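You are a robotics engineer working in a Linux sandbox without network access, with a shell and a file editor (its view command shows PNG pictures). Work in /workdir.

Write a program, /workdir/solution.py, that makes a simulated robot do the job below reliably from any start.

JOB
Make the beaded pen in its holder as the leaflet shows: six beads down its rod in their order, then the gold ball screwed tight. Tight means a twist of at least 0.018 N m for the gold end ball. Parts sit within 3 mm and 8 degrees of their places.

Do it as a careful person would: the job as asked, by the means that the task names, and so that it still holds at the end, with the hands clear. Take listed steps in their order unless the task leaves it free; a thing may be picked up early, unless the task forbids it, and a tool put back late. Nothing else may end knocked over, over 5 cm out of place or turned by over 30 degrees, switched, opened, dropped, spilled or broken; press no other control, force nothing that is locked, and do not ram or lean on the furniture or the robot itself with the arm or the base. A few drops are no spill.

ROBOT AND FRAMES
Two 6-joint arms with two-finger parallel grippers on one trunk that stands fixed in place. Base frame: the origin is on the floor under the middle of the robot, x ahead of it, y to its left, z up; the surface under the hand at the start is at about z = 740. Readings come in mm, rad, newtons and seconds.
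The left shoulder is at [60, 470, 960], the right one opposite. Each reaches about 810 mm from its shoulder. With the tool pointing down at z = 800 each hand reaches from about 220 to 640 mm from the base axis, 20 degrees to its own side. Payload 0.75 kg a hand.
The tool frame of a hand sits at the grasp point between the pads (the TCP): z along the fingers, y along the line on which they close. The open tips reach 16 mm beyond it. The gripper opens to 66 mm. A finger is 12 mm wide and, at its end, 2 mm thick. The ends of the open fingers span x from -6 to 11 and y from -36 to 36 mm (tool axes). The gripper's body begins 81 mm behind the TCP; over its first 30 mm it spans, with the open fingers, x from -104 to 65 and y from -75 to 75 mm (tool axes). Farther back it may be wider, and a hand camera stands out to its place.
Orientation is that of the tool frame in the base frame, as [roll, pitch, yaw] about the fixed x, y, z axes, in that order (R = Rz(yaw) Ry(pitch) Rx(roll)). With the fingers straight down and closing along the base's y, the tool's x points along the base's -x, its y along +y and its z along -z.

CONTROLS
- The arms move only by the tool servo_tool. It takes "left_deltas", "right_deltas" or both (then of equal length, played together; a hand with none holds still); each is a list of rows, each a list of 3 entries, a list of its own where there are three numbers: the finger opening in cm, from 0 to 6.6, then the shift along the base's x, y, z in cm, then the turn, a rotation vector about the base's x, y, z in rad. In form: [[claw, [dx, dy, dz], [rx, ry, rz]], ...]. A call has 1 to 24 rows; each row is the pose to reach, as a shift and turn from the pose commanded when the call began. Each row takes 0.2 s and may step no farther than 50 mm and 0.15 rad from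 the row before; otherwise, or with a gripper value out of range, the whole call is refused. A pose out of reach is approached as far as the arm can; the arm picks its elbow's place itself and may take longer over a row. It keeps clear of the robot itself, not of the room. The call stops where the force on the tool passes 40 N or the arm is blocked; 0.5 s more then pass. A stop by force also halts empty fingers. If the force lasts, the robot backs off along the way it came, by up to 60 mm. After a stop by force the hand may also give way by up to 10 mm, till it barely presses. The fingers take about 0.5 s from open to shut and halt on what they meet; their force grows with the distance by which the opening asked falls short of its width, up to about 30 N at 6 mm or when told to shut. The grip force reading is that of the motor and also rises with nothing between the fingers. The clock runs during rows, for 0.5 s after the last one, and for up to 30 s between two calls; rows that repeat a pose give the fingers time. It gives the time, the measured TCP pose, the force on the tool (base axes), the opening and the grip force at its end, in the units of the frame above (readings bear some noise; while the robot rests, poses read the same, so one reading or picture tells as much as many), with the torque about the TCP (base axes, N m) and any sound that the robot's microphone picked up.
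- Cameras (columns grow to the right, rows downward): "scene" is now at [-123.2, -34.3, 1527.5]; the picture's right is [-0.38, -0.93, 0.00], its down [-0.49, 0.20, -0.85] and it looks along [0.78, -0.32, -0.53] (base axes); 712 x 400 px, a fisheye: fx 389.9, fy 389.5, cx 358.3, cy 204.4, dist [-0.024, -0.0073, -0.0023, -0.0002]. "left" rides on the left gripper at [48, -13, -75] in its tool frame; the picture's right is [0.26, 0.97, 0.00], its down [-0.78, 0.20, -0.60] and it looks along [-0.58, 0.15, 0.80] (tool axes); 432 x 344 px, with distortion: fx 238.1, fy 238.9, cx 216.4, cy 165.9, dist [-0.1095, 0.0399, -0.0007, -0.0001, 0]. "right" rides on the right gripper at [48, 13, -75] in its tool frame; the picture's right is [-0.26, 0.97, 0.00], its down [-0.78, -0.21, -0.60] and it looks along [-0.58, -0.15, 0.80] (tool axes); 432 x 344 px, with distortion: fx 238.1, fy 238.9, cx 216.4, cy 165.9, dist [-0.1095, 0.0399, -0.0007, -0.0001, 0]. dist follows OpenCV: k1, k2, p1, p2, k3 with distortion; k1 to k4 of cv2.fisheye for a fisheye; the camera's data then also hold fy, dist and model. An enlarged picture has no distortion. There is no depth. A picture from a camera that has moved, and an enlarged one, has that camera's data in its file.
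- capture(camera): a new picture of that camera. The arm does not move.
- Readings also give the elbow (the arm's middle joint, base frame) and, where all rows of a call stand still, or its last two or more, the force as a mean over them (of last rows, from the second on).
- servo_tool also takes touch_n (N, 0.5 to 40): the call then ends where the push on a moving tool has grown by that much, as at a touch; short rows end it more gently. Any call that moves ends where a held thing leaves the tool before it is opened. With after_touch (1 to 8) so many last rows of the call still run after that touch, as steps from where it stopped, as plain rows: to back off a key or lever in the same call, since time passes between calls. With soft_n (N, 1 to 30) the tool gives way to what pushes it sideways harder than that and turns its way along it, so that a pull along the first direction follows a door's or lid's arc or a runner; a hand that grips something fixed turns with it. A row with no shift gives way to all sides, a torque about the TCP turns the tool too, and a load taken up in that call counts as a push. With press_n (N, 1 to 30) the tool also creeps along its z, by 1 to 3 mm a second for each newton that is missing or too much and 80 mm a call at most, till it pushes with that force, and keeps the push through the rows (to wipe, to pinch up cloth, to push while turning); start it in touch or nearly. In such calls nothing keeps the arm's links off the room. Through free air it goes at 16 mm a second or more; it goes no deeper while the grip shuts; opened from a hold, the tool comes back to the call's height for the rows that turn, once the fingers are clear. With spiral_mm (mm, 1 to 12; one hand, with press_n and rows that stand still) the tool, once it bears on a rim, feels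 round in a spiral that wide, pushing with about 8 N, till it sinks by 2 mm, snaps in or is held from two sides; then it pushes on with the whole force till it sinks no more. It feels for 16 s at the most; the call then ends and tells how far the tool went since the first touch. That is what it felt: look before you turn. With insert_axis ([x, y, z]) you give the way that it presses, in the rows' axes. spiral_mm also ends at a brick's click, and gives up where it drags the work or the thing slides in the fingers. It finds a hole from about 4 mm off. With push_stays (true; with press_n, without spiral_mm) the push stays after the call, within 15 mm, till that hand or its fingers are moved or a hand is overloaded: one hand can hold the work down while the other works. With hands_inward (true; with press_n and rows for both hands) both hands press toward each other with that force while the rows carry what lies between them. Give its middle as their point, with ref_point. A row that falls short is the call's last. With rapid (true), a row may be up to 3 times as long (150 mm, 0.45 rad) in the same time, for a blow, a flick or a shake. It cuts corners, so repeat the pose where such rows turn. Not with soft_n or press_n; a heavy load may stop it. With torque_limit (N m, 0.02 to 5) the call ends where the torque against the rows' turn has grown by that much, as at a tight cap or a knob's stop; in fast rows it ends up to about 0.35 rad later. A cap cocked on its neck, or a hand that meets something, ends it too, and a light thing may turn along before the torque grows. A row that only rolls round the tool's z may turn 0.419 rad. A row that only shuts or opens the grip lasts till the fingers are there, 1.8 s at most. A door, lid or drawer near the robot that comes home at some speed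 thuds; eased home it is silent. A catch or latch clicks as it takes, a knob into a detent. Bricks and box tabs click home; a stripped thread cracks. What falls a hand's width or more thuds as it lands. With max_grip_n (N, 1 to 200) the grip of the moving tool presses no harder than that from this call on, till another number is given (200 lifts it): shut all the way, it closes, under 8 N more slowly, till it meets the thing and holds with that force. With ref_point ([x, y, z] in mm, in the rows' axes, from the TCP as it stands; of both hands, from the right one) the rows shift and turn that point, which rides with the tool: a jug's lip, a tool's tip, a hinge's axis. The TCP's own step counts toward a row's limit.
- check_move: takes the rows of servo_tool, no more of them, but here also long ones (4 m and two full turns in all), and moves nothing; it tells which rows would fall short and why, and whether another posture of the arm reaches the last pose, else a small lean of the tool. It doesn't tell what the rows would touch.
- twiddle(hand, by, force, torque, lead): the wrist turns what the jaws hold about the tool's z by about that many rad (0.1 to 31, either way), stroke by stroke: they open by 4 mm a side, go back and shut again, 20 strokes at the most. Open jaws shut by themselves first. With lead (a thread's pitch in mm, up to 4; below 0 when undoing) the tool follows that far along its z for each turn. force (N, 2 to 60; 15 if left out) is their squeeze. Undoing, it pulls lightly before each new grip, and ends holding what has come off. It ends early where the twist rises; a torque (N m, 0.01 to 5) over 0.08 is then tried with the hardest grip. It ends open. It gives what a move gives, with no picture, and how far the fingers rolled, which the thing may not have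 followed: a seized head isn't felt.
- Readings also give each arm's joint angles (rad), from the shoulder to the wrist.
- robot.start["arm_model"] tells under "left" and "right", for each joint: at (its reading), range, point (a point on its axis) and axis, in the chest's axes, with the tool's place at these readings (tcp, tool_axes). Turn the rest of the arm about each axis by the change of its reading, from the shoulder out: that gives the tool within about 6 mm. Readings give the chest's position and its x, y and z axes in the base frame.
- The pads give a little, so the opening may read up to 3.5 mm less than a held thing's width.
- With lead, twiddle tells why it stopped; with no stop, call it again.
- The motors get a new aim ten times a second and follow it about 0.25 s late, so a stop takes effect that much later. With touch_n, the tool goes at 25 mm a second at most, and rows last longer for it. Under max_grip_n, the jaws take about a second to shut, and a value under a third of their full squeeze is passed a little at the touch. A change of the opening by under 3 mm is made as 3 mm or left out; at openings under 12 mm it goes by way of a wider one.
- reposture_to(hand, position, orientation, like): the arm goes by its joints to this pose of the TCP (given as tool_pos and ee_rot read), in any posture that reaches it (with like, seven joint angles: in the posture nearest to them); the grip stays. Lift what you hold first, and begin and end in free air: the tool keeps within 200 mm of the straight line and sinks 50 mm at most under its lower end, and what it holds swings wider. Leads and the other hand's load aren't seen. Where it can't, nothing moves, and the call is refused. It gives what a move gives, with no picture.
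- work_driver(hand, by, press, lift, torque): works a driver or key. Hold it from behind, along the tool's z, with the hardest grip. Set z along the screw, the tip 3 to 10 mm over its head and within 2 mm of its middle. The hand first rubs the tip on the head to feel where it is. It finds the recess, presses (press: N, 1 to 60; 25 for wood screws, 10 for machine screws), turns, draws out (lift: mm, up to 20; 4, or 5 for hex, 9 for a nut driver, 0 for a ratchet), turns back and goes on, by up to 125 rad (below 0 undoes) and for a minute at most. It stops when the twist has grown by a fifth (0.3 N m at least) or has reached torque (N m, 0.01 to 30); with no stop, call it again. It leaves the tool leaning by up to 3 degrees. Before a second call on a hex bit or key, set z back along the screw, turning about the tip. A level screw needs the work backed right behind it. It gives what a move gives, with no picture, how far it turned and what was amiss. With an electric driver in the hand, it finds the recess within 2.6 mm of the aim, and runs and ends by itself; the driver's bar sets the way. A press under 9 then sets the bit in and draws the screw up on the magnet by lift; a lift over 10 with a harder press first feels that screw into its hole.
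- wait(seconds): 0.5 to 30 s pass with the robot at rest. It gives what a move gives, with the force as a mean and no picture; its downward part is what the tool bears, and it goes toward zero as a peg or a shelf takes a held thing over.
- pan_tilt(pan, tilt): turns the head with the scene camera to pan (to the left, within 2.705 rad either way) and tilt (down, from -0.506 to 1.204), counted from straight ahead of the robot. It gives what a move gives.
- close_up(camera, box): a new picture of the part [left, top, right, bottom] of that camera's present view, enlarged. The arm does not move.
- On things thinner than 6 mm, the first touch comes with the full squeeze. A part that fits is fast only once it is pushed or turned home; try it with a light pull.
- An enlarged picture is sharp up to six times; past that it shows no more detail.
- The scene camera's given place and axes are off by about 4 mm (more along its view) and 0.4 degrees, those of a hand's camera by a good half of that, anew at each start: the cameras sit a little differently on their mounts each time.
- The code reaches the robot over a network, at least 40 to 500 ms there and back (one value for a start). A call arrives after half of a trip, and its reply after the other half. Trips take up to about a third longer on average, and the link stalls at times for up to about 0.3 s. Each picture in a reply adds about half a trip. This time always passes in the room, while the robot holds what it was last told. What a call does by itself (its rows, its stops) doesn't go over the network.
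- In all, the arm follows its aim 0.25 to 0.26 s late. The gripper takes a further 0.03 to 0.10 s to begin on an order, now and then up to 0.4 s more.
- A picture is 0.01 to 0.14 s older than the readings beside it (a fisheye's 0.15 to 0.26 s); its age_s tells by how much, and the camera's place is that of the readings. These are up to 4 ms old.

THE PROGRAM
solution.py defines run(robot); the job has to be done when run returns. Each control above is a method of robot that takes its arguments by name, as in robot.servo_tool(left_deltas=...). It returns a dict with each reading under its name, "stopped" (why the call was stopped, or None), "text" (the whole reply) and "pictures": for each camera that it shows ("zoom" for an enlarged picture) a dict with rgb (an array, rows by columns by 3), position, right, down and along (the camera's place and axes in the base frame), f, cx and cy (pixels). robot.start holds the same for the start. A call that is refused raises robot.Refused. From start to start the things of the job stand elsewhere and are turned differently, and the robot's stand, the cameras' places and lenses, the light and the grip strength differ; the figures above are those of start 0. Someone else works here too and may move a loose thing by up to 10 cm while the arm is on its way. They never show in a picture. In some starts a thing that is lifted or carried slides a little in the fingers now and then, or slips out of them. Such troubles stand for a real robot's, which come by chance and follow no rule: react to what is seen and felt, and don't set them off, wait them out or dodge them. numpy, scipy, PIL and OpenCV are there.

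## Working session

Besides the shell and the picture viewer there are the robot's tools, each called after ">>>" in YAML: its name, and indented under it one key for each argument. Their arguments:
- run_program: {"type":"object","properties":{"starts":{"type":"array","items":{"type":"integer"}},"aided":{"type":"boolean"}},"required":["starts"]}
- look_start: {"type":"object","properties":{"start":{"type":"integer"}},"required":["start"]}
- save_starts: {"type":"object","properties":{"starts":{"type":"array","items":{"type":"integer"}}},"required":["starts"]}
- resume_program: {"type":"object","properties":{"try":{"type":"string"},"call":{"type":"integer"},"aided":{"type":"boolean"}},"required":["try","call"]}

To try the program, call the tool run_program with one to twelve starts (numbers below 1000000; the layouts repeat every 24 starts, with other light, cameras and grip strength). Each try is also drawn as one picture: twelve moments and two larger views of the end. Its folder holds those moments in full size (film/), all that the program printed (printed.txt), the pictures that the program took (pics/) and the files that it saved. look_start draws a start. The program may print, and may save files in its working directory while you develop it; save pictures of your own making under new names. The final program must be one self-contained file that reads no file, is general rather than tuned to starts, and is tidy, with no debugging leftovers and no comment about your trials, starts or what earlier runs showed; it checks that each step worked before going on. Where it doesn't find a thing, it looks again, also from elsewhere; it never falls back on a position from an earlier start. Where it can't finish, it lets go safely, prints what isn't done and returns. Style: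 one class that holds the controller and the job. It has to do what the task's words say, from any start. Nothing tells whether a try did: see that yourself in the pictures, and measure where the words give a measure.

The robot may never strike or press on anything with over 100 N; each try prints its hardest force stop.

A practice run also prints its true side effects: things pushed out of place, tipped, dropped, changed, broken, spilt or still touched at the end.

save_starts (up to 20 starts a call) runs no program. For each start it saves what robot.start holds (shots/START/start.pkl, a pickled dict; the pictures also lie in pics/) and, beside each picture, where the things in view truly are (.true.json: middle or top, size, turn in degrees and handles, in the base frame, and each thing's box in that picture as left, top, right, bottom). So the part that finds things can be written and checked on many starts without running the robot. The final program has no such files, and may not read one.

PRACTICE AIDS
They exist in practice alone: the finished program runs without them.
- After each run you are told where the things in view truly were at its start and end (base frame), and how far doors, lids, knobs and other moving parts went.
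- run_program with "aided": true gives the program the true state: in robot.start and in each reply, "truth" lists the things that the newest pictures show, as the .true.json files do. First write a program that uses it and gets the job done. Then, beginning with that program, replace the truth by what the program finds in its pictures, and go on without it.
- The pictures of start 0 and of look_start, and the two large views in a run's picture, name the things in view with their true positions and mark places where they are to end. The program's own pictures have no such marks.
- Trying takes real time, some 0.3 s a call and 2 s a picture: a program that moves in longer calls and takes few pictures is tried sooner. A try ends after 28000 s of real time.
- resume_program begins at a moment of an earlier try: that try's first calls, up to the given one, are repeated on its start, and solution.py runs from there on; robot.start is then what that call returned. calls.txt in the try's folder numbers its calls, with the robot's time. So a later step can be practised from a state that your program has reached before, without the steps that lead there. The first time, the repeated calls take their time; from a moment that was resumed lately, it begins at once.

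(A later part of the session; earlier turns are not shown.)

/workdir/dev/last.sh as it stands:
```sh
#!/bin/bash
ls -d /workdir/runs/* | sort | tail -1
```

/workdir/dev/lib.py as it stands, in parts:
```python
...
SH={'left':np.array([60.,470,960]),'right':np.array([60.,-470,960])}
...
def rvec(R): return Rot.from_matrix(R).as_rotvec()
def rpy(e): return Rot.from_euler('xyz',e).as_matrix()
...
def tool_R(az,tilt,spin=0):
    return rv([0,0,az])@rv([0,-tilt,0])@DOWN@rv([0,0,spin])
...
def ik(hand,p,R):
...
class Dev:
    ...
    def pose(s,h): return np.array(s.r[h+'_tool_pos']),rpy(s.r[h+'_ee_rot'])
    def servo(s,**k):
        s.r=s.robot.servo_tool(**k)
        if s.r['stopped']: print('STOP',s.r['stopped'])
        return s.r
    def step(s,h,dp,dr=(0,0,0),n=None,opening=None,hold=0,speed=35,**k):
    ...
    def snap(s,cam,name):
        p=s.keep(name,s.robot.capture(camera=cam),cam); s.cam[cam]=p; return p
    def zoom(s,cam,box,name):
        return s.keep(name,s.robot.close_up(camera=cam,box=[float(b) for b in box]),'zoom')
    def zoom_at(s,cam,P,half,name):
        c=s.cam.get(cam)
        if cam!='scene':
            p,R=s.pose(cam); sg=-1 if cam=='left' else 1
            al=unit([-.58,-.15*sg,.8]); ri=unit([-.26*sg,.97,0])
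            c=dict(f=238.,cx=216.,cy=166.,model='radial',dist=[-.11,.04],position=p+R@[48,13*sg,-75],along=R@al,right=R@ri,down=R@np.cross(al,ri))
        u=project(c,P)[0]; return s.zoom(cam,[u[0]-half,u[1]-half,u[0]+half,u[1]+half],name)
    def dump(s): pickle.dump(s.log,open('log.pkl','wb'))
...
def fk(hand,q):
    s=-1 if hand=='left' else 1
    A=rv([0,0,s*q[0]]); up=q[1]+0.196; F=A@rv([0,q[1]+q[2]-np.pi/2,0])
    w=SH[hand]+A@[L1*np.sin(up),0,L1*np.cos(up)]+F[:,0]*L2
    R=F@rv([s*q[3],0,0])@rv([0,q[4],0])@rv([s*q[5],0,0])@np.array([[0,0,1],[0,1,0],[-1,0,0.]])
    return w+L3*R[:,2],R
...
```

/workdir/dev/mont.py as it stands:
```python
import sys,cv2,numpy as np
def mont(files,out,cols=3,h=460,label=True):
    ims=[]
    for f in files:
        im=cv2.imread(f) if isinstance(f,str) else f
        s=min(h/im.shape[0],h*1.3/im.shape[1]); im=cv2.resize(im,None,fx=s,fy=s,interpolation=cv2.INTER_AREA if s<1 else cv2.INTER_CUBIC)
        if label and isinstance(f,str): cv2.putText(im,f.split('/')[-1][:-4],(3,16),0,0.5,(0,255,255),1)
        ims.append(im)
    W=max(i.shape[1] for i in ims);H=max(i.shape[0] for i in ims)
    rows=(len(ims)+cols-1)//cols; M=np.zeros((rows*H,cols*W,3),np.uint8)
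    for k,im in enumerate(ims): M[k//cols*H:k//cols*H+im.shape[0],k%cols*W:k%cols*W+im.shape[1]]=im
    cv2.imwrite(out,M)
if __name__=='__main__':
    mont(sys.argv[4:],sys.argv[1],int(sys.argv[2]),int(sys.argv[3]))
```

View /workdir/pics/m.png

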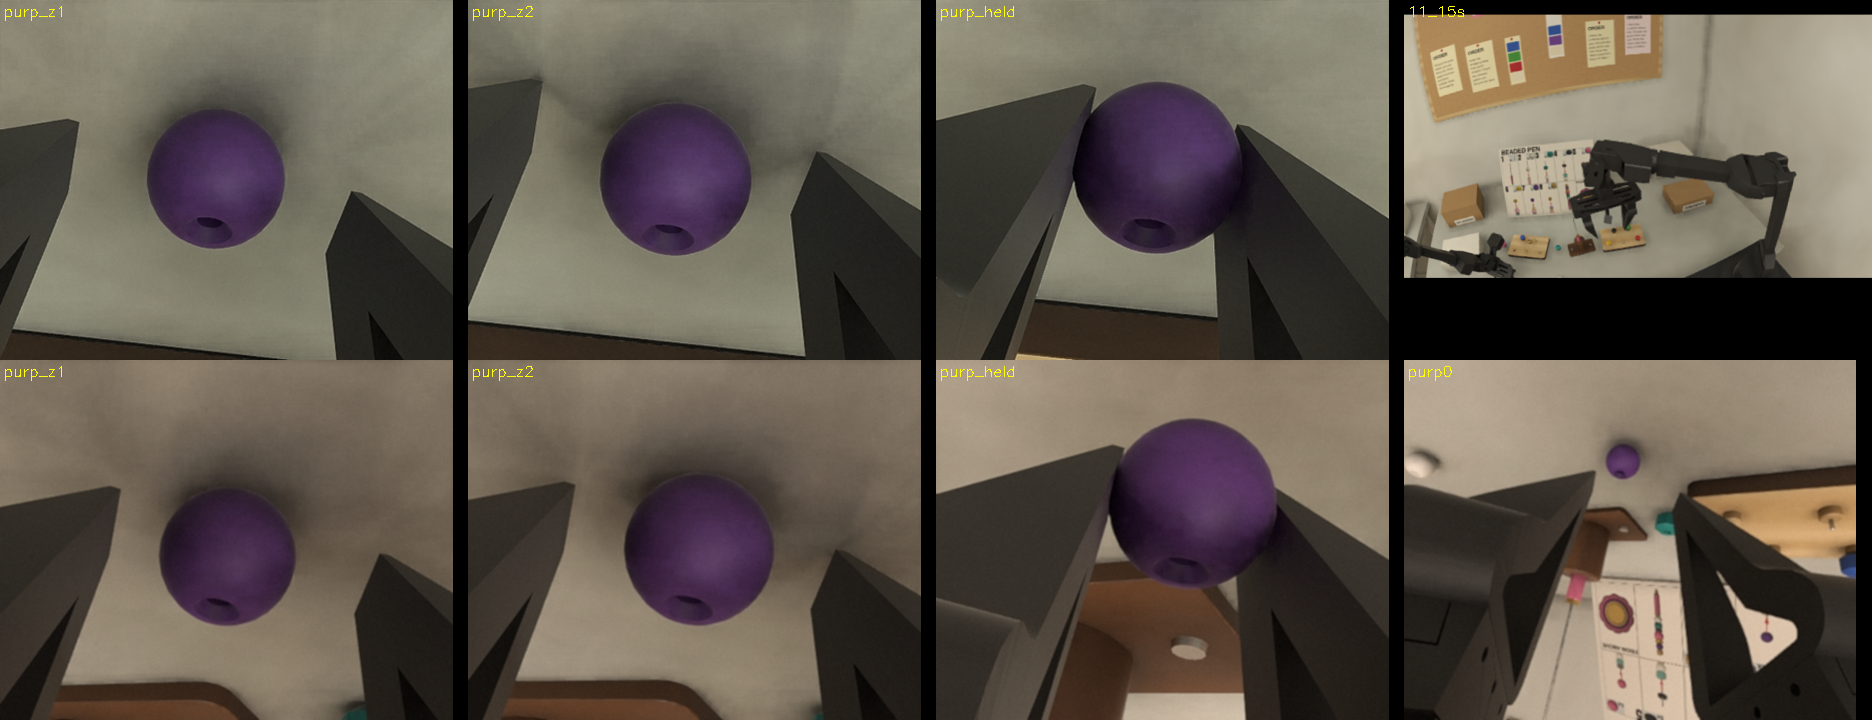

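View /workdir/pics/m2.png

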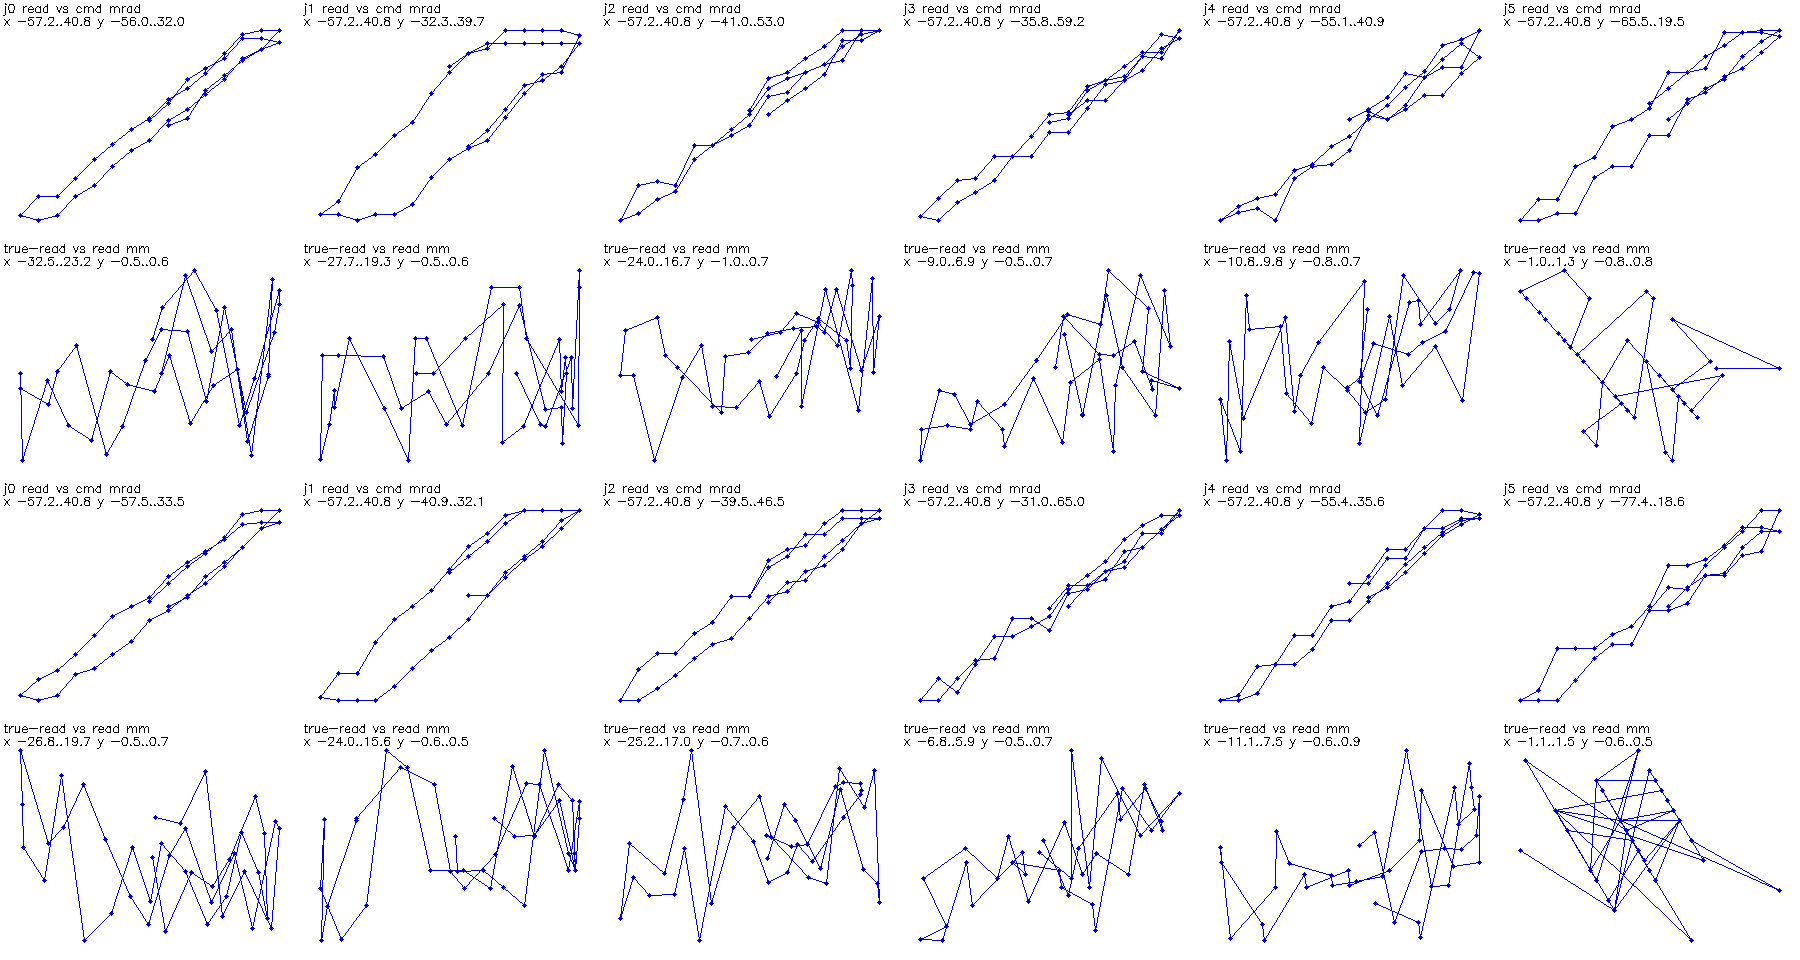

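```bash
cd /workdir && python3 - <<'EOF'
import sys; sys.path.insert(0,'/workdir/dev')
from lib import *
for i in range(12):
    d=pickle.load(open(f'shots/{i}/start.pkl','rb')); s=''
    for h in SH:
        p=np.array(d[h+'_tool_pos']);R=rpy(d[h+'_ee_rot']);c=d['pictures'][h]
        s+=' %s %s f%.0f'%(((c['position']-p)@R).round(1),(c['along']@R).round(3),c['f'])
    print(i,s,d['pictures']['scene']['f'],d['pictures']['left']['cx'],d['pictures']['left']['cy'])
EOF
cat > solution.py <<'EOF'
import sys; sys.path.insert(0,'/workdir/dev')
from lib import *
def run(robot):
    rows=[[0,[0,0,1.3*i],[0,0,0]] for i in range(1,4)]
    r=robot.servo_tool(left_deltas=rows); print(r['text']); print(r.keys())
    r=robot.servo_tool(left_deltas=rows); print(r['text'])
EOF
```

```text
0  [ 47.3 -12.2 -74. ] [-0.577  0.153  0.802] f238 [ 48.3  11.5 -75.1] [-0.578 -0.153  0.802] f238 389.9 216.4 165.9
1  [ 48.1 -12.4 -74.2] [-0.577  0.153  0.802] f238 [ 47.1  12.9 -74.9] [-0.577 -0.153  0.802] f238 389.9 216.4 165.9
2  [ 47.3 -12.3 -74.1] [-0.576  0.153  0.803] f238 [ 48.   12.  -75.1] [-0.576 -0.154  0.803] f238 389.9 216.4 165.9
3  [ 47.2 -12.4 -73.9] [-0.577  0.153  0.802] f238 [ 47.9  11.7 -74.9] [-0.577 -0.154  0.802] f238 389.9 216.4 165.9
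4  [ 47.7 -12.9 -73.9] [-0.577  0.155  0.802] f238 [ 48.6  13.3 -75. ] [-0.577 -0.151  0.802] f238 389.9 216.4 165.9
5  [ 47.2 -12.1 -74.5] [-0.577  0.151  0.803] f238 [ 48.1  12.1 -75. ] [-0.577 -0.154  0.802] f238 389.9 216.4 165.9
6  [ 47.2 -13.2 -74.3] [-0.577  0.154  0.802] f238 [ 48.6  12.9 -75.3] [-0.578 -0.153  0.802] f238 389.9 216.4 165.9
7  [ 47.7 -13.1 -74.4] [-0.577  0.153  0.802] f238 [ 48.5  12.8 -75.2] [-0.577 -0.152  0.802] f238 389.9 216.4 165.9
8  [ 47.9 -12.6 -74.2] [-0.579  0.153  0.801] f238 [ 47.1  11.8 -75.1] [-0.578 -0.154  0.801] f238 389.9 216.4 165.9
9  [ 47.5 -13.1 -74.3] [-0.576  0.153  0.803] f238 [ 48.3  13.1 -75.1] [-0.576 -0.154  0.803] f238 389.9 216.4 165.9
10  [ 47.7 -12.3 -74.6] [-0.577  0.153  0.802] f238 [ 47.3  11.9 -75.3] [-0.577 -0.153  0.802] f238 389.9 216.4 165.9
11  [ 47.1 -13.3 -74.5] [-0.576  0.153  0.803] f238 [ 48.7  12.7 -75.2] [-0.577 -0.153  0.802] f238 389.9 216.4 165.9
```

>>> resume_program:
  try: "009_start0"
  call: 12

```text
start 0: the program ran to its end; ended at 14 s after 2 calls; force stops 0; side effects: pen bead purple is still touched; picture: runs/010_start0/film.png
truly, at the start (base frame, mm): white round bead middle [358.0, 69.0, 748.0], turned -112.0 degrees; teal faceted bead middle [498.0, 46.0, 747.0], turned 81.0 degrees; black flat bead middle [497.0, -178.0, 763.0], turned -100.0 degrees; pink ribbed bead middle [568.0, 269.0, 751.0], turned -20.0 degrees; yellow flat bead middle [447.0, -142.0, 763.0], turned -100.0 degrees; purple round bead middle [428.0, 247.0, 748.0], turned 2.0 degrees; gold end ball middle [548.0, 152.0, 760.0], turned -100.0 degrees; pink pen blank middle [475.0, -40.0, 829.0], turned -90.0 degrees; bead board middle [536.0, 163.0, 752.0], turned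 -110.0 degrees; blue faceted bead middle [572.0, 179.0, 765.0], turned -110.0 degrees; red round bead middle [429.0, -249.0, 766.0], turned -100.0 degrees; bead board middle [465.0, -200.0, 752.0], turned -100.0 degrees; green ribbed bead middle [488.0, -232.0, 769.0], turned -100.0 degrees
truly, at the end (base frame, mm): white round bead middle [358.0, 69.0, 748.0], turned -112.0 degrees; teal faceted bead middle [498.0, 46.0, 747.0], turned 81.0 degrees; black flat bead middle [497.0, -178.0, 763.0], turned -100.0 degrees; pink ribbed bead middle [568.0, 269.0, 751.0], turned -20.0 degrees; yellow flat bead middle [447.0, -142.0, 763.0], turned -100.0 degrees; purple round bead middle [429.0, 248.0, 759.0], turned 0.0 degrees; gold end ball middle [548.0, 152.0, 760.0], turned -100.0 degrees; bead board middle [536.0, 163.0, 752.0], turned -110.0 degrees; blue faceted bead middle [572.0, 179.0, 765.0], turned -110.0 degrees; white supply box middle [550.0, 460.0, 767.0], turned -87.0 degrees; pink pen blank middle [475.0, -40.0, 829.0], turned -90.0 degrees; red round bead middle [429.0, -249.0, 766.0], turned -100.0 degrees; bead board middle [465.0, -200.0, 752.0], turned -100.0 degrees; green ribbed bead middle [488.0, -232.0, 769.0], turned -100.0 degrees; leaflet middle [777.0, 20.0, 873.0], turned -102.0 degrees
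t: 13.1
left_tool_pos: [427.6, 248.6, 771.2]
left_ee_rot: [3.138, 0.525, 2.587]
left_ft_force: [2.6, -1.5, -3.3]
left_moment: [-0.02, -0.08, -0.02]
left_opening: 16.8
left_grip_force: 30.3
left_joint angles: [0.541, 0.442, 0.0, 2.189, -0.255, -0.014, 0.243]
left_elbow: [216.2, 376.0, 1206.1]
left hand out of reach, approached as far as the arm can: row 2 (row 2: the arm can't take that pose from this posture; short by 11.0 mm and 0.0 rad)
right_tool_pos: [266.0, -112.8, 1064.3]
right_ee_rot: [-3.127, -0.011, -3.136]
right_ft_force: [0.1, 0.0, -0.1]
right_moment: [-0.01, -0.02, -0.01]
right_opening: 65.9
right_grip_force: 0.0
right_joint angles: [1.047, 0.195, 0.0, 1.304, 0.002, 1.66, 1.04]
right_elbow: [118.2, -369.0, 1242.9]
left joints allow a turn about the tool's z of: [5.585, -3.665]
chest position: [0.0, -0.1, 959.9]
chest axes: [[1.0, 0.0, 0.0], [0.0, 1.0, 0.0], [0.0, 0.0, 1.0]]
head pan, tilt: [-0.389, 0.562]
dict_keys(['stopped', 'text', 't', 'left_tool_pos', 'left_ee_rot', 'left_ft_force', 'left_moment', 'left_opening', 'left_grip_force', 'left_joint angles', 'left_elbow', 'left hand out of reach, approached as far as the arm can', 'right_tool_pos', 'right_ee_rot', 'right_ft_force', 'right_moment', 'right_opening', 'right_grip_force', 'right_joint angles', 'right_elbow', "left joints allow a turn about the tool's z of", 'chest position', 'chest axes', 'head pan, tilt', 'pictures'])
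t: 14.0
left_tool_pos: [428.1, 249.0, 774.1]
left_ee_rot: [3.138, 0.527, 2.592]
left_ft_force: [2.7, -1.4, -2.9]
left_moment: [-0.01, 0.03, -0.01]
left_opening: 16.8
left_grip_force: 30.3
left_joint angles: [0.539, 0.435, 0.0, 2.189, -0.288, -0.007, 0.278]
left_elbow: [214.8, 376.9, 1207.0]
left hand out of reach, approached as far as the arm can: row 1 (row 1: the arm can't take that pose from this posture; short by 10.0 mm and 0.0 rad)
right_tool_pos: [266.0, -112.9, 1064.3]
right_ee_rot: [-3.127, -0.011, -3.136]
right_ft_force: [0.3, 0.1, 0.8]
right_moment: [-0.04, -0.03, -0.01]
right_opening: 65.9
right_grip_force: 0.1
right_joint angles: [1.047, 0.195, 0.0, 1.304, 0.002, 1.66, 1.04]
right_elbow: [118.2, -369.0, 1242.9]
left joints allow a turn about the tool's z of: [6.109, -3.665]
chest position: [0.0, -0.1, 959.9]
chest axes: [[1.0, 0.0, 0.0], [0.0, 1.0, 0.0], [0.0, 0.0, 1.0]]
head pan, tilt: [-0.389, 0.562]
```

```bash
cd /workdir && R=$(dev/last.sh); grep -v '^right\|^chest\|^head' $R/printed.txt | cut -c1-600; ls runs/009_start9/film
```

```text
t: 13.1
left_tool_pos: [427.6, 248.6, 771.2]
left_ee_rot: [3.138, 0.525, 2.587]
left_ft_force: [2.6, -1.5, -3.3]
left_moment: [-0.02, -0.08, -0.02]
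left_opening: 16.8
left_grip_force: 30.3
left_joint angles: [0.541, 0.442, 0.0, 2.189, -0.255, -0.014, 0.243]
left_elbow: [216.2, 376.0, 1206.1]
left hand out of reach, approached as far as the arm can: row 2 (row 2: the arm can't take that pose from this posture; short by 11.0 mm and 0.0 rad)
left joints allow a turn about the tool's z of: [5.585, -3.665]
dict_keys(['stopped', 'text', 't', 'left_tool_pos', 'left_ee_rot', 'left_ft_force', 'left_moment', 'left_opening', 'left_grip_force', 'left_joint angles', 'left_elbow', 'left hand out of reach, approached as far as the arm can', 'right_tool_pos', 'right_ee_rot', 'right_ft_force', 'right_moment', 'right_opening', 'right_grip_force', 'right_joint angles', 'right_elbow', "left joints allow a turn about the tool's z of", 'chest position', 'chest axes', 'head pan, tilt', 'pictures'])
t: 14.0
left_tool_pos: [428.1, 249.0, 774.1]
left_ee_rot: [3.138, 0.527, 2.592]
left_ft_force: [2.7, -1.4, -2.9]
left_moment: [-0.01, 0.03, -0.01]
left_opening: 16.8
left_grip_force: 30.3
left_joint angles: [0.539, 0.435, 0.0, 2.189, -0.288, -0.007, 0.278]
left_elbow: [214.8, 376.9, 1207.0]
left hand out of reach, approached as far as the arm can: row 1 (row 1: the arm can't take that pose from this posture; short by 10.0 mm and 0.0 rad)
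left joints allow a turn about the tool's z of: [6.109, -3.665]
00_0s.png
01_22s.png
02_44s.png
03_75s.png
04_97s.png
05_120s.png
06_150s.png
07_186s.png
08_230s.png
09_314s.png
10_388s.png
11_470s.png
```

```bash
cd /workdir
python3 - <<'EOF'
import sys; sys.path.insert(0,'/workdir/dev')
from lib import *
np.set_printoptions(linewidth=200,suppress=True,precision=1)
o=pickle.load(open('/workdir/runs/009_start9/sweep.pkl','rb'))
for dist in (640,520):
    for j in range(6):
        s=[e for e in o if e['dist']==dist and e['j']==j]
        q=np.array([e['q'] for e in s]); qc=np.array([e['qc'] for e in s])
        print(dist,j,'range of others mrad',np.ptp(q,axis=0)*1000)
        if dist==640: print('   lag',((qc-q)[:,j]*1000).round().astype(int))
EOF
cat > solution.py <<'EOF'
import sys; sys.path.insert(0,'/workdir/dev')
from lib import *
def jmove(d,h,q1):
    q0=ik(h,*d.pose(h)); p0,R0=fk(h,q0); n=int(np.abs(q1-q0).max()/0.06)+1
    rows=[]
    for i in range(1,n+1):
        p,R=fk(h,q0+(q1-q0)*i/n); rows.append((p,R))
    for k in range(0,n,24):
        d.servo(**{h+'_deltas':[[d.open[h]/10,((p-p0)/10).tolist(),rvec(R@R0.T).tolist()] for p,R in rows[k:k+24]]}); p0,R0=rows[min(k+23,n-1)]
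def run(robot):
    d=Dev(robot)
    for h,s in (('left',1),('right',-1)):
        jmove(d,h,ik(h,np.array([380,s*330,960.]),tool_R(-s*0.4,0.0)))
        for op in (60,40,14):
            d.step(h,[0,0,0],opening=op,hold=2)
            d.zoom(h,[120,40,340,200] if h=='left' else [92,40,312,200],'%s_%d'%(h,op))
        d.zoom(h,[180,85,260,165] if h=='left' else [172,85,252,165],'%s_%d_z'%(h,op))
    if abs(robot.start['left_tool_pos'][0]-339.4)<1:
        d.open['left']=66;d.open['right']=66
        jmove(d,'left',ik('left',np.array([300,150,960.]),tool_R(0,0.0)))
        jmove(d,'right',ik('right',np.array([300,-60,1050.]),tool_R(np.pi/2,0.9)))
        d.snap('right','side'); d.zoom('right',[60,0,400,340],'side_z')
        robot.pan_tilt(pan=0.3,tilt=0.8); robot.wait(seconds=0.5); d.snap('scene','scene'); d.zoom_at('scene',[300,150,1060],110,'back')
        jmove(d,'left',ik('left',np.array([300,150,960.]),tool_R(-np.pi/2,0.0)))
        d.zoom('right',[60,0,400,340],'front_z'); d.zoom_at('scene',[300,150,1060],110,'back2')
    d.dump()
EOF
```

```text
640 0 range of others mrad [88.  3. 11. 14. 15.  7.]
   lag [11 15  9  9  9 11  9  2 -3 -1  1  1 -1  1 -1 -1 -1  1  2 -5 -3  6 11  9 11  9  9 11  9 11 11 11  8 11 15  6 -1  1 -1 -3  1  2]
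640 1 range of others mrad [ 2. 72. 14. 12. 21.  0.]
   lag [  3   4   3   1   6   8   6  -1  -8 -15 -22 -29 -32 -32 -31 -27 -29 -29 -31 -25 -27 -20 -11  -6   1   4   1   1   4   8   6   4   4  10   3  -6 -13 -20 -27 -27 -32 -34]
640 2 range of others mrad [ 2. 13. 94.  7. 23.  0.]
   lag [-12 -12 -11 -11 -21 -14 -12 -17 -18 -16 -19 -23 -25 -19 -19 -18 -25 -12 -21 -26 -16 -12 -12  -9 -18 -18 -16 -14 -21 -16 -19 -16 -11 -19 -12 -19 -26 -25 -26 -26 -30 -21]
640 3 range of others mrad [ 0.  3. 12. 95. 18.  4.]
   lag [-18 -18 -11 -14 -12 -16 -14 -23 -19 -16 -21 -25 -19 -25 -21 -18 -25 -21 -27 -25 -23 -14 -16 -14 -13 -18 -11 -16  -9 -14 -19 -14 -19 -11 -18 -14 -21 -21 -21 -23 -16 -21]
640 4 range of others mrad [ 0.  2. 14.  7. 96.  0.]
   lag [-1 10 10  3  5 12  0 -2 -6  0  1  3  3  5  3  5  1  6  1 -2 -2  1  6 19  5  6 12 12  1 10 12 12 19 15 14  0  1  3 -6 -1 -2 -4]
640 5 range of others mrad [ 2.  2.  7.  8. 16. 85.]
   lag [19 19 19 22 19 19 21 14  8  1 10  5 -2  7  5  1  8  5 13  6  8 15 19 26 17 19 26 19 26 17 21 21 24 24 24 15  8  7  5  5  5  5]
520 0 range of others mrad [91. 10.  5. 15. 16. 12.]
520 1 range of others mrad [ 4. 73.  0. 14. 14. 11.]
520 2 range of others mrad [ 0.  7. 86. 12. 18.  7.]
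520 3 range of others mrad [ 0.  4.  5. 96. 12. 14.]
520 4 range of others mrad [ 0.  1.  2. 10. 91.  2.]
520 5 range of others mrad [ 0.  0.  4. 15. 14. 96.]
```

>>> run_program:
  starts: [0,1,2,3,4,5,6,7,8,9,10,11]

```text
start 0: the program ran to its end; ended at 37 s after 28 calls; force stops 0; side effects: none; picture: runs/011_start0/film.png
truly, at the start (base frame, mm): white round bead middle [358.0, 69.0, 748.0], turned -112.0 degrees; teal faceted bead middle [498.0, 46.0, 747.0], turned 81.0 degrees; black flat bead middle [497.0, -178.0, 763.0], turned -100.0 degrees; pink ribbed bead middle [568.0, 269.0, 751.0], turned -20.0 degrees; yellow flat bead middle [447.0, -142.0, 763.0], turned -100.0 degrees; purple round bead middle [428.0, 247.0, 748.0], turned 2.0 degrees; gold end ball middle [548.0, 152.0, 760.0], turned -100.0 degrees; pink pen blank middle [475.0, -40.0, 829.0], turned -90.0 degrees; bead board middle [536.0, 163.0, 752.0], turned -110.0 degrees; blue faceted bead middle [572.0, 179.0, 765.0], turned -110.0 degrees; red round bead middle [429.0, -249.0, 766.0], turned -100.0 degrees; bead board middle [465.0, -200.0, 752.0], turned -100.0 degrees; green ribbed bead middle [488.0, -232.0, 769.0], turned -100.0 degrees
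truly, at the end (base frame, mm): white round bead middle [358.0, 69.0, 748.0], turned -112.0 degrees; teal faceted bead middle [498.0, 46.0, 747.0], turned 81.0 degrees; black flat bead middle [497.0, -178.0, 763.0], turned -100.0 degrees; pink ribbed bead middle [568.0, 269.0, 751.0], turned -20.0 degrees; yellow flat bead middle [447.0, -142.0, 763.0], turned -100.0 degrees; purple round bead middle [428.0, 247.0, 748.0], turned 2.0 degrees; gold end ball middle [548.0, 152.0, 760.0], turned -100.0 degrees; pink pen blank middle [475.0, -40.0, 829.0], turned -90.0 degrees; bead board middle [536.0, 163.0, 752.0], turned -110.0 degrees; blue faceted bead middle [572.0, 179.0, 765.0], turned -110.0 degrees; bead board middle [465.0, -200.0, 752.0], turned -100.0 degrees; green ribbed bead middle [488.0, -232.0, 769.0], turned -100.0 degrees; white supply box middle [550.0, 460.0, 767.0], turned -87.0 degrees

start 1: the program ran to its end; ended at 17 s after 16 calls; force stops 0; side effects: none; picture: runs/011_start1/film.png
truly, at the start (base frame, mm): white round bead middle [328.0, -77.0, 749.0], turned 128.0 degrees; black flat bead middle [453.0, 11.0, 763.0], turned -79.0 degrees; pink ribbed bead middle [618.0, 179.0, 751.0], turned -121.0 degrees; yellow flat bead middle [393.0, 27.0, 763.0], turned -79.0 degrees; purple round bead middle [417.0, 261.0, 748.0], turned 157.0 degrees; gold end ball middle [456.0, 342.0, 748.0], turned 30.0 degrees; red round bead middle [413.0, -79.0, 766.0], turned -79.0 degrees; green ribbed bead middle [463.0, -42.0, 769.0], turned -79.0 degrees; bead board middle [430.0, -21.0, 752.0], turned -79.0 degrees; blue faceted bead middle [553.0, 372.0, 765.0], turned -90.0 degrees; bead board middle [525.0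, 345.0, 752.0], turned -90.0 degrees; brown supply box middle [610.0, -340.0, 767.0], turned -94.0 degrees
truly, at the end (base frame, mm): white round bead middle [328.0, -77.0, 749.0], turned 128.0 degrees; black flat bead middle [453.0, 11.0, 763.0], turned -79.0 degrees; pink ribbed bead middle [618.0, 179.0, 751.0], turned -121.0 degrees; yellow flat bead middle [393.0, 27.0, 763.0], turned -79.0 degrees; purple round bead middle [417.0, 261.0, 748.0], turned 157.0 degrees; gold end ball middle [456.0, 342.0, 748.0], turned 30.0 degrees; bead board middle [525.0, 345.0, 752.0], turned -90.0 degrees; blue faceted bead middle [553.0, 372.0, 765.0], turned -90.0 degrees; brown supply box middle [610.0, -340.0, 767.0], turned -94.0 degrees; red round bead middle [413.0, -79.0, 766.0], turned -79.0 degrees; green ribbed bead middle [463.0, -42.0, 769.0], turned -79.0 degrees; bead board middle [430.0, -21.0, 752.0], turned -79.0 degrees; white supply box middle [600.0, 660.0, 767.0], turned -87.0 degrees

start 2: the program ran to its end; ended at 18 s after 16 calls; force stops 0; side effects: none; picture: runs/011_start2/film.png
truly, at the start (base frame, mm): white round bead middle [574.0, 86.0, 748.0], turned -33.0 degrees; teal faceted bead middle [415.0, 234.0, 747.0], turned 158.0 degrees; black flat bead middle [533.0, -154.0, 763.0], turned -64.0 degrees; pink ribbed bead middle [651.0, 104.0, 751.0], turned 24.0 degrees; yellow flat bead middle [470.0, -155.0, 763.0], turned -64.0 degrees; gold end ball middle [412.0, 198.0, 748.0], turned -9.0 degrees; pink pen blank middle [525.0, 10.0, 829.0], turned -90.0 degrees; bead board middle [520.0, -191.0, 752.0], turned -64.0 degrees; red round bead middle [519.0, -252.0, 766.0], turned -64.0 degrees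; green ribbed bead middle [557.0, -203.0, 769.0], turned -64.0 degrees; bead board middle [525.0, 195.0, 752.0], turned -90.0 degrees; blue faceted bead middle [553.0, 222.0, 765.0], turned -90.0 degrees
truly, at the end (base frame, mm): white round bead middle [574.0, 86.0, 748.0], turned -33.0 degrees; teal faceted bead middle [415.0, 234.0, 747.0], turned 158.0 degrees; pink ribbed bead middle [651.0, 104.0, 751.0], turned 24.0 degrees; purple round bead middle [478.0, 60.0, 748.0], turned -136.0 degrees; gold end ball middle [412.0, 198.0, 748.0], turned -9.0 degrees; red round bead middle [519.0, -252.0, 766.0], turned -64.0 degrees; blue faceted bead middle [553.0, 222.0, 765.0], turned -90.0 degrees; green ribbed bead middle [557.0, -203.0, 769.0], turned -64.0 degrees; bead board middle [525.0, 195.0, 752.0], turned -90.0 degrees; bead board middle [520.0, -191.0, 752.0], turned -64.0 degrees; white supply box middle [600.0, 510.0, 767.0], turned -87.0 degrees; brown supply box middle [610.0, -490.0, 767.0], turned -94.0 degrees; pink pen blank middle [525.0, 10.0, 829.0], turned -90.0 degrees

start 3: the program ran to its end; ended at 18 s after 16 calls; force stops 0; side effects: none; picture: runs/011_start3/film.png
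truly, at the start (base frame, mm): white round bead middle [423.0, 52.0, 749.0], turned -47.0 degrees; teal faceted bead middle [463.0, 375.0, 747.0], turned 102.0 degrees; black flat bead middle [549.0, -145.0, 763.0], turned -102.0 degrees; pink ribbed bead middle [617.0, 127.0, 751.0], turned 36.0 degrees; yellow flat bead middle [500.0, -107.0, 763.0], turned -102.0 degrees; purple round bead middle [400.0, -33.0, 748.0], turned 105.0 degrees; gold end ball middle [601.0, 272.0, 748.0], turned 33.0 degrees; red round bead middle [477.0, -213.0, 766.0], turned -102.0 degrees; green ribbed bead middle [538.0, -198.0, 769.0], turned -102.0 degrees; bead board middle [516.0, -166.0, 752.0], turned -102.0 degrees; pink pen blank middle [525.0, 60.0, 829.0], turned -90.0 degrees; brown supply box middle [610.0, -440.0, 767.0], turned -94.0 degrees; bead board middle [525.0, 245.0, 752.0], turned -90.0 degrees; blue faceted bead middle [553.0, 272.0, 765.0], turned -90.0 degrees
truly, at the end (base frame, mm): white round bead middle [423.0, 52.0, 749.0], turned -47.0 degrees; teal faceted bead middle [463.0, 375.0, 747.0], turned 102.0 degrees; pink ribbed bead middle [617.0, 127.0, 751.0], turned 36.0 degrees; purple round bead middle [400.0, -33.0, 748.0], turned 105.0 degrees; gold end ball middle [601.0, 272.0, 748.0], turned 33.0 degrees; red round bead middle [477.0, -213.0, 766.0], turned -102.0 degrees; blue faceted bead middle [553.0, 272.0, 765.0], turned -90.0 degrees; bead board middle [525.0, 245.0, 752.0], turned -90.0 degrees; green ribbed bead middle [538.0, -198.0, 769.0], turned -102.0 degrees; bead board middle [516.0, -166.0, 752.0], turned -102.0 degrees; brown supply box middle [610.0, -440.0, 767.0], turned -94.0 degrees; pink pen blank middle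 [525.0, 60.0, 829.0], turned -90.0 degrees; white supply box middle [600.0, 560.0, 767.0], turned -87.0 degrees

start 4: the program ran to its end; ended at 16 s after 16 calls; force stops 0; side effects: none; picture: runs/011_start4/film.png
truly, at the start (base frame, mm): white round bead middle [382.0, -209.0, 748.0], turned -68.0 degrees; black flat bead middle [561.0, -220.0, 763.0], turned -66.0 degrees; pink ribbed bead middle [538.0, -104.0, 751.0], turned -39.0 degrees; yellow flat bead middle [499.0, -218.0, 763.0], turned -66.0 degrees; purple round bead middle [538.0, 18.0, 748.0], turned -65.0 degrees; gold end ball middle [429.0, 252.0, 748.0], turned 66.0 degrees; pink pen blank middle [475.0, -40.0, 829.0], turned -90.0 degrees; bead board middle [539.0, 129.0, 752.0], turned -121.0 degrees; blue faceted bead middle [577.0, 138.0, 765.0], turned -121.0 degrees; red round bead middle [543.0, -316.0, 766.0], turned -66.0 degrees; bead board middle [546.0, -256.0, 752.0], turned -66.0 degrees; green ribbed bead middle [583.0, -269.0, 769.0], turned -66.0 degrees
truly, at the end (base frame, mm): white round bead middle [382.0, -209.0, 748.0], turned -68.0 degrees; pink ribbed bead middle [538.0, -104.0, 751.0], turned -39.0 degrees; purple round bead middle [538.0, 18.0, 748.0], turned -65.0 degrees; gold end ball middle [429.0, 252.0, 748.0], turned 66.0 degrees; red round bead middle [543.0, -316.0, 766.0], turned -66.0 degrees; bead board middle [546.0, -256.0, 752.0], turned -66.0 degrees; green ribbed bead middle [583.0, -269.0, 769.0], turned -66.0 degrees; white supply box middle [550.0, 460.0, 767.0], turned -87.0 degrees; bead board middle [539.0, 129.0, 752.0], turned -121.0 degrees; blue faceted bead middle [577.0, 138.0, 765.0], turned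 -121.0 degrees; brown supply box middle [560.0, -540.0, 767.0], turned -94.0 degrees; pink pen blank middle [475.0, -40.0, 829.0], turned -90.0 degrees

start 5: the program ran to its end; ended at 17 s after 16 calls; force stops 0; side effects: none; picture: runs/011_start5/film.png
truly, at the start (base frame, mm): teal faceted bead middle [376.0, 23.0, 747.0], turned -12.0 degrees; black flat bead middle [427.0, -120.0, 763.0], turned -61.0 degrees; pink ribbed bead middle [352.0, 130.0, 751.0], turned -67.0 degrees; yellow flat bead middle [365.0, -124.0, 763.0], turned -61.0 degrees; purple round bead middle [399.0, 157.0, 748.0], turned 141.0 degrees; gold end ball middle [554.0, 229.0, 748.0], turned 86.0 degrees; blue faceted bead middle [481.0, 251.0, 765.0], turned -83.0 degrees; bead board middle [456.0, 221.0, 752.0], turned -83.0 degrees; green ribbed bead middle [454.0, -167.0, 769.0], turned -61.0 degrees; pink pen blank middle [475.0, 60.0, 829.0], turned -90.0 degrees; red round bead middle [418.0, -218.0, 766.0], turned -61.0 degrees; bead board middle [416.0, -157.0, 752.0], turned -61.0 degrees
truly, at the end (base frame, mm): teal faceted bead middle [376.0, 23.0, 747.0], turned -12.0 degrees; black flat bead middle [427.0, -120.0, 763.0], turned -61.0 degrees; pink ribbed bead middle [352.0, 130.0, 751.0], turned -67.0 degrees; yellow flat bead middle [365.0, -124.0, 763.0], turned -61.0 degrees; purple round bead middle [399.0, 157.0, 748.0], turned 141.0 degrees; gold end ball middle [554.0, 229.0, 748.0], turned 86.0 degrees; red round bead middle [418.0, -218.0, 766.0], turned -61.0 degrees; blue faceted bead middle [481.0, 251.0, 765.0], turned -83.0 degrees; bead board middle [456.0, 221.0, 752.0], turned -83.0 degrees; green ribbed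 bead middle [454.0, -167.0, 769.0], turned -61.0 degrees; bead board middle [416.0, -157.0, 752.0], turned -61.0 degrees; brown supply box middle [560.0, -440.0, 767.0], turned -94.0 degrees; pink pen blank middle [475.0, 60.0, 829.0], turned -90.0 degrees; white supply box middle [550.0, 560.0, 767.0], turned -87.0 degrees

start 6: the program ran to its end; ended at 21 s after 16 calls; force stops 0; side effects: none; picture: runs/011_start6/film.png
truly, at the start (base frame, mm): white round bead middle [578.0, -120.0, 748.0], turned 9.0 degrees; teal faceted bead middle [533.0, 12.0, 747.0], turned -83.0 degrees; black flat bead middle [507.0, -175.0, 763.0], turned -87.0 degrees; pink ribbed bead middle [369.0, -3.0, 751.0], turned 70.0 degrees; yellow flat bead middle [449.0, -151.0, 763.0], turned -87.0 degrees; purple round bead middle [392.0, -119.0, 748.0], turned -156.0 degrees; gold end ball middle [370.0, 134.0, 748.0], turned -102.0 degrees; red round bead middle [455.0, -259.0, 766.0], turned -87.0 degrees; green ribbed bead middle [509.0, -229.0, 769.0], turned -87.0 degrees; bead board middle [480.0, -203.0, 752.0], turned -87.0 degrees; pink pen blank middle [475.0, -40.0, 829.0], turned -90.0 degrees; bead board middle [475.0, 145.0, 752.0], turned -90.0 degrees; blue faceted bead middle [503.0, 172.0, 765.0], turned -90.0 degrees
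truly, at the end (base frame, mm): teal faceted bead middle [533.0, 12.0, 747.0], turned -83.0 degrees; pink ribbed bead middle [369.0, -3.0, 751.0], turned 70.0 degrees; yellow flat bead middle [449.0, -151.0, 763.0], turned -87.0 degrees; purple round bead middle [392.0, -119.0, 748.0], turned -156.0 degrees; gold end ball middle [370.0, 134.0, 748.0], turned -102.0 degrees; bead board middle [480.0, -203.0, 752.0], turned -87.0 degrees; blue faceted bead middle [503.0, 172.0, 765.0], turned -90.0 degrees; white supply box middle [550.0, 460.0, 767.0], turned -87.0 degrees; bead board middle [475.0, 145.0, 752.0], turned -90.0 degrees; brown supply box middle [560.0, -540.0, 767.0], turned -94.0 degrees; pink pen blank middle [475.0, -40.0, 829.0], turned -90.0 degrees

start 7: the program ran to its end; ended at 17 s after 16 calls; force stops 0; side effects: none; picture: runs/011_start7/film.png
truly, at the start (base frame, mm): white round bead middle [559.0, -213.0, 748.0], turned -66.0 degrees; teal faceted bead middle [567.0, 53.0, 747.0], turned -125.0 degrees; black flat bead middle [426.0, -262.0, 763.0], turned -64.0 degrees; yellow flat bead middle [364.0, -262.0, 763.0], turned -64.0 degrees; purple round bead middle [380.0, 165.0, 748.0], turned 60.0 degrees; gold end ball middle [455.0, 162.0, 748.0], turned -90.0 degrees; blue faceted bead middle [503.0, 72.0, 765.0], turned -90.0 degrees; bead board middle [475.0, 45.0, 752.0], turned -90.0 degrees; pink pen blank middle [475.0, -140.0, 829.0], turned -90.0 degrees; red round bead middle [412.0, -359.0, 766.0], turned -64.0 degrees; green ribbed bead middle [450.0, -310.0, 769.0], turned -64.0 degrees; bead board middle [413.0, -298.0, 752.0], turned -64.0 degrees
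truly, at the end (base frame, mm): teal faceted bead middle [567.0, 53.0, 747.0], turned -125.0 degrees; black flat bead middle [426.0, -262.0, 763.0], turned -64.0 degrees; yellow flat bead middle [364.0, -262.0, 763.0], turned -64.0 degrees; purple round bead middle [380.0, 165.0, 748.0], turned 60.0 degrees; gold end ball middle [455.0, 162.0, 748.0], turned -90.0 degrees; red round bead middle [412.0, -359.0, 766.0], turned -64.0 degrees; green ribbed bead middle [450.0, -310.0, 769.0], turned -64.0 degrees; bead board middle [413.0, -298.0, 752.0], turned -64.0 degrees; white supply box middle [550.0, 360.0, 767.0], turned -87.0 degrees; pink pen blank middle [475.0, -140.0, 829.0], turned -90.0 degrees; blue faceted bead middle [503.0, 72.0, 765.0], turned -90.0 degrees; bead board middle [475.0, 45.0, 752.0], turned -90.0 degrees; brown supply box middle [560.0, -640.0, 767.0], turned -94.0 degrees; leaflet middle [771.0, -220.0, 873.0], turned -87.0 degrees

start 8: the program ran to its end; ended at 20 s after 16 calls; force stops 0; side effects: none; picture: runs/011_start8/film.png
truly, at the start (base frame, mm): white round bead middle [385.0, 72.0, 748.0], turned 173.0 degrees; teal faceted bead middle [435.0, 216.0, 747.0], turned -169.0 degrees; pink ribbed bead middle [528.0, 132.0, 751.0], turned -123.0 degrees; yellow flat bead middle [463.0, -94.0, 763.0], turned -68.0 degrees; purple round bead middle [408.0, -13.0, 748.0], turned -71.0 degrees; gold end ball middle [396.0, 129.0, 748.0], turned 121.0 degrees; pink pen blank middle [475.0, 60.0, 829.0], turned -90.0 degrees; red round bead middle [504.0, -195.0, 766.0], turned -68.0 degrees; green ribbed bead middle [546.0, -149.0, 769.0], turned -68.0 degrees; bead board middle [510.0,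 -134.0, 752.0], turned -68.0 degrees; bead board middle [492.0, 254.0, 752.0], turned -77.0 degrees; blue faceted bead middle [513.0, 287.0, 765.0], turned -77.0 degrees; brown supply box middle [560.0, -440.0, 767.0], turned -94.0 degrees
truly, at the end (base frame, mm): white round bead middle [385.0, 72.0, 748.0], turned 173.0 degrees; teal faceted bead middle [435.0, 216.0, 747.0], turned -169.0 degrees; pink ribbed bead middle [528.0, 132.0, 751.0], turned -123.0 degrees; purple round bead middle [408.0, -13.0, 748.0], turned -71.0 degrees; gold end ball middle [396.0, 129.0, 748.0], turned 121.0 degrees; blue faceted bead middle [513.0, 287.0, 765.0], turned -77.0 degrees; bead board middle [492.0, 254.0, 752.0], turned -77.0 degrees; brown supply box middle [560.0, -440.0, 767.0], turned -94.0 degrees; bead board middle [510.0, -134.0, 752.0], turned -68.0 degrees; pink pen blank middle [475.0, 60.0, 829.0], turned -90.0 degrees; white supply box middle [550.0, 560.0, 767.0], turned -87.0 degrees

start 9: the program ran to its end; ended at 18 s after 16 calls; force stops 0; side effects: none; picture: runs/011_start9/film.png
truly, at the start (base frame, mm): white round bead middle [401.0, -14.0, 748.0], turned -176.0 degrees; teal faceted bead middle [515.0, 142.0, 747.0], turned -144.0 degrees; black flat bead middle [546.0, -73.0, 763.0], turned -60.0 degrees; pink ribbed bead middle [592.0, 148.0, 751.0], turned 51.0 degrees; yellow flat bead middle [484.0, -77.0, 763.0], turned -60.0 degrees; purple round bead middle [438.0, 140.0, 748.0], turned -179.0 degrees; gold end ball middle [492.0, 350.0, 748.0], turned -139.0 degrees; blue faceted bead middle [553.0, 272.0, 765.0], turned -90.0 degrees; bead board middle [525.0, 245.0, 752.0], turned -90.0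 degrees; pink pen blank middle [525.0, 60.0, 829.0], turned -90.0 degrees; red round bead middle [537.0, -171.0, 766.0], turned -60.0 degrees; bead board middle [535.0, -111.0, 752.0], turned -60.0 degrees; green ribbed bead middle [573.0, -120.0, 769.0], turned -60.0 degrees
truly, at the end (base frame, mm): white round bead middle [401.0, -14.0, 748.0], turned -176.0 degrees; teal faceted bead middle [515.0, 142.0, 747.0], turned -144.0 degrees; pink ribbed bead middle [592.0, 148.0, 751.0], turned 51.0 degrees; yellow flat bead middle [484.0, -77.0, 763.0], turned -60.0 degrees; purple round bead middle [438.0, 140.0, 748.0], turned -179.0 degrees; gold end ball middle [492.0, 350.0, 748.0], turned -139.0 degrees; blue faceted bead middle [553.0, 272.0, 765.0], turned -90.0 degrees; bead board middle [525.0, 245.0, 752.0], turned -90.0 degrees; red round bead middle [537.0, -171.0, 766.0], turned -60.0 degrees; brown supply box middle [610.0, -440.0, 767.0], turned -94.0 degrees; bead board middle [535.0, -111.0, 752.0], turned -60.0 degrees; green ribbed bead middle [573.0, -120.0, 769.0], turned -60.0 degrees; pink pen blank middle [525.0, 60.0, 829.0], turned -90.0 degrees; white supply box middle [600.0, 560.0, 767.0], turned -87.0 degrees

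start 10: the program ran to its end; ended at 21 s after 16 calls; force stops 0; side effects: none; picture: runs/011_start10/film.png
truly, at the start (base frame, mm): white round bead middle [480.0, -80.0, 748.0], turned -98.0 degrees; teal faceted bead middle [565.0, 61.0, 747.0], turned 21.0 degrees; black flat bead middle [452.0, -170.0, 763.0], turned -95.0 degrees; pink ribbed bead middle [450.0, 320.0, 751.0], turned 12.0 degrees; yellow flat bead middle [399.0, -139.0, 763.0], turned -95.0 degrees; purple round bead middle [475.0, 77.0, 748.0], turned -52.0 degrees; red round bead middle [390.0, -247.0, 766.0], turned -95.0 degrees; green ribbed bead middle [448.0, -224.0, 769.0], turned -95.0 degrees; bead board middle [422.0, -195.0, 752.0], turned -95.0 degrees; pink pen blank middle [475.0, 10.0, 829.0], turned -90.0 degrees; bead board middle [475.0, 195.0, 752.0], turned -90.0 degrees; blue faceted bead middle [503.0, 222.0, 765.0], turned -90.0 degrees
truly, at the end (base frame, mm): teal faceted bead middle [565.0, 61.0, 747.0], turned 21.0 degrees; black flat bead middle [452.0, -170.0, 763.0], turned -95.0 degrees; pink ribbed bead middle [450.0, 320.0, 751.0], turned 12.0 degrees; yellow flat bead middle [399.0, -139.0, 763.0], turned -95.0 degrees; purple round bead middle [475.0, 77.0, 748.0], turned -52.0 degrees; red round bead middle [390.0, -247.0, 766.0], turned -95.0 degrees; green ribbed bead middle [448.0, -224.0, 769.0], turned -95.0 degrees; blue faceted bead middle [503.0, 222.0, 765.0], turned -90.0 degrees; bead board middle [422.0, -195.0, 752.0], turned -95.0 degrees; bead board middle [475.0, 195.0, 752.0], turned -90.0 degrees; brown supply box middle [560.0, -490.0, 767.0], turned -94.0 degrees; white supply box middle [550.0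, 510.0, 767.0], turned -87.0 degrees; pink pen blank middle [475.0, 10.0, 829.0], turned -90.0 degrees

start 11: the program ran to its end; ended at 18 s after 16 calls; force stops 0; side effects: none; picture: runs/011_start11/film.png
truly, at the start (base frame, mm): teal faceted bead middle [428.0, -32.0, 747.0], turned -82.0 degrees; black flat bead middle [411.0, -182.0, 763.0], turned -127.0 degrees; pink ribbed bead middle [576.0, 169.0, 751.0], turned 28.0 degrees; yellow flat bead middle [383.0, -127.0, 763.0], turned -127.0 degrees; purple round bead middle [379.0, 32.0, 748.0], turned 69.0 degrees; gold end ball middle [466.0, 85.0, 748.0], turned -54.0 degrees; pink pen blank middle [475.0, 10.0, 829.0], turned -90.0 degrees; bead board middle [475.0, 195.0, 752.0], turned -90.0 degrees; blue faceted bead middle [503.0, 222.0, 765.0], turned -90.0 degrees; red round bead middle [318.0, -213.0, 766.0], turned -127.0 degrees; green ribbed bead middle [379.0, -226.0, 769.0], turned -127.0 degrees; bead board middle [373.0, -187.0, 752.0], turned -127.0 degrees
truly, at the end (base frame, mm): teal faceted bead middle [428.0, -32.0, 747.0], turned -82.0 degrees; black flat bead middle [411.0, -182.0, 763.0], turned -127.0 degrees; pink ribbed bead middle [576.0, 169.0, 751.0], turned 28.0 degrees; yellow flat bead middle [383.0, -127.0, 763.0], turned -127.0 degrees; purple round bead middle [379.0, 32.0, 748.0], turned 69.0 degrees; gold end ball middle [466.0, 85.0, 748.0], turned -54.0 degrees; green ribbed bead middle [379.0, -226.0, 769.0], turned -127.0 degrees; red round bead middle [318.0, -213.0, 766.0], turned -127.0 degrees; bead board middle [373.0, -187.0, 752.0], turned -127.0 degrees; blue faceted bead middle [503.0, 222.0, 765.0], turned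 -90.0 degrees; bead board middle [475.0, 195.0, 752.0], turned -90.0 degrees; brown supply box middle [560.0, -490.0, 767.0], turned -94.0 degrees; white supply box middle [550.0, 510.0, 767.0], turned -87.0 degrees; pink pen blank middle [475.0, 10.0, 829.0], turned -90.0 degrees
```

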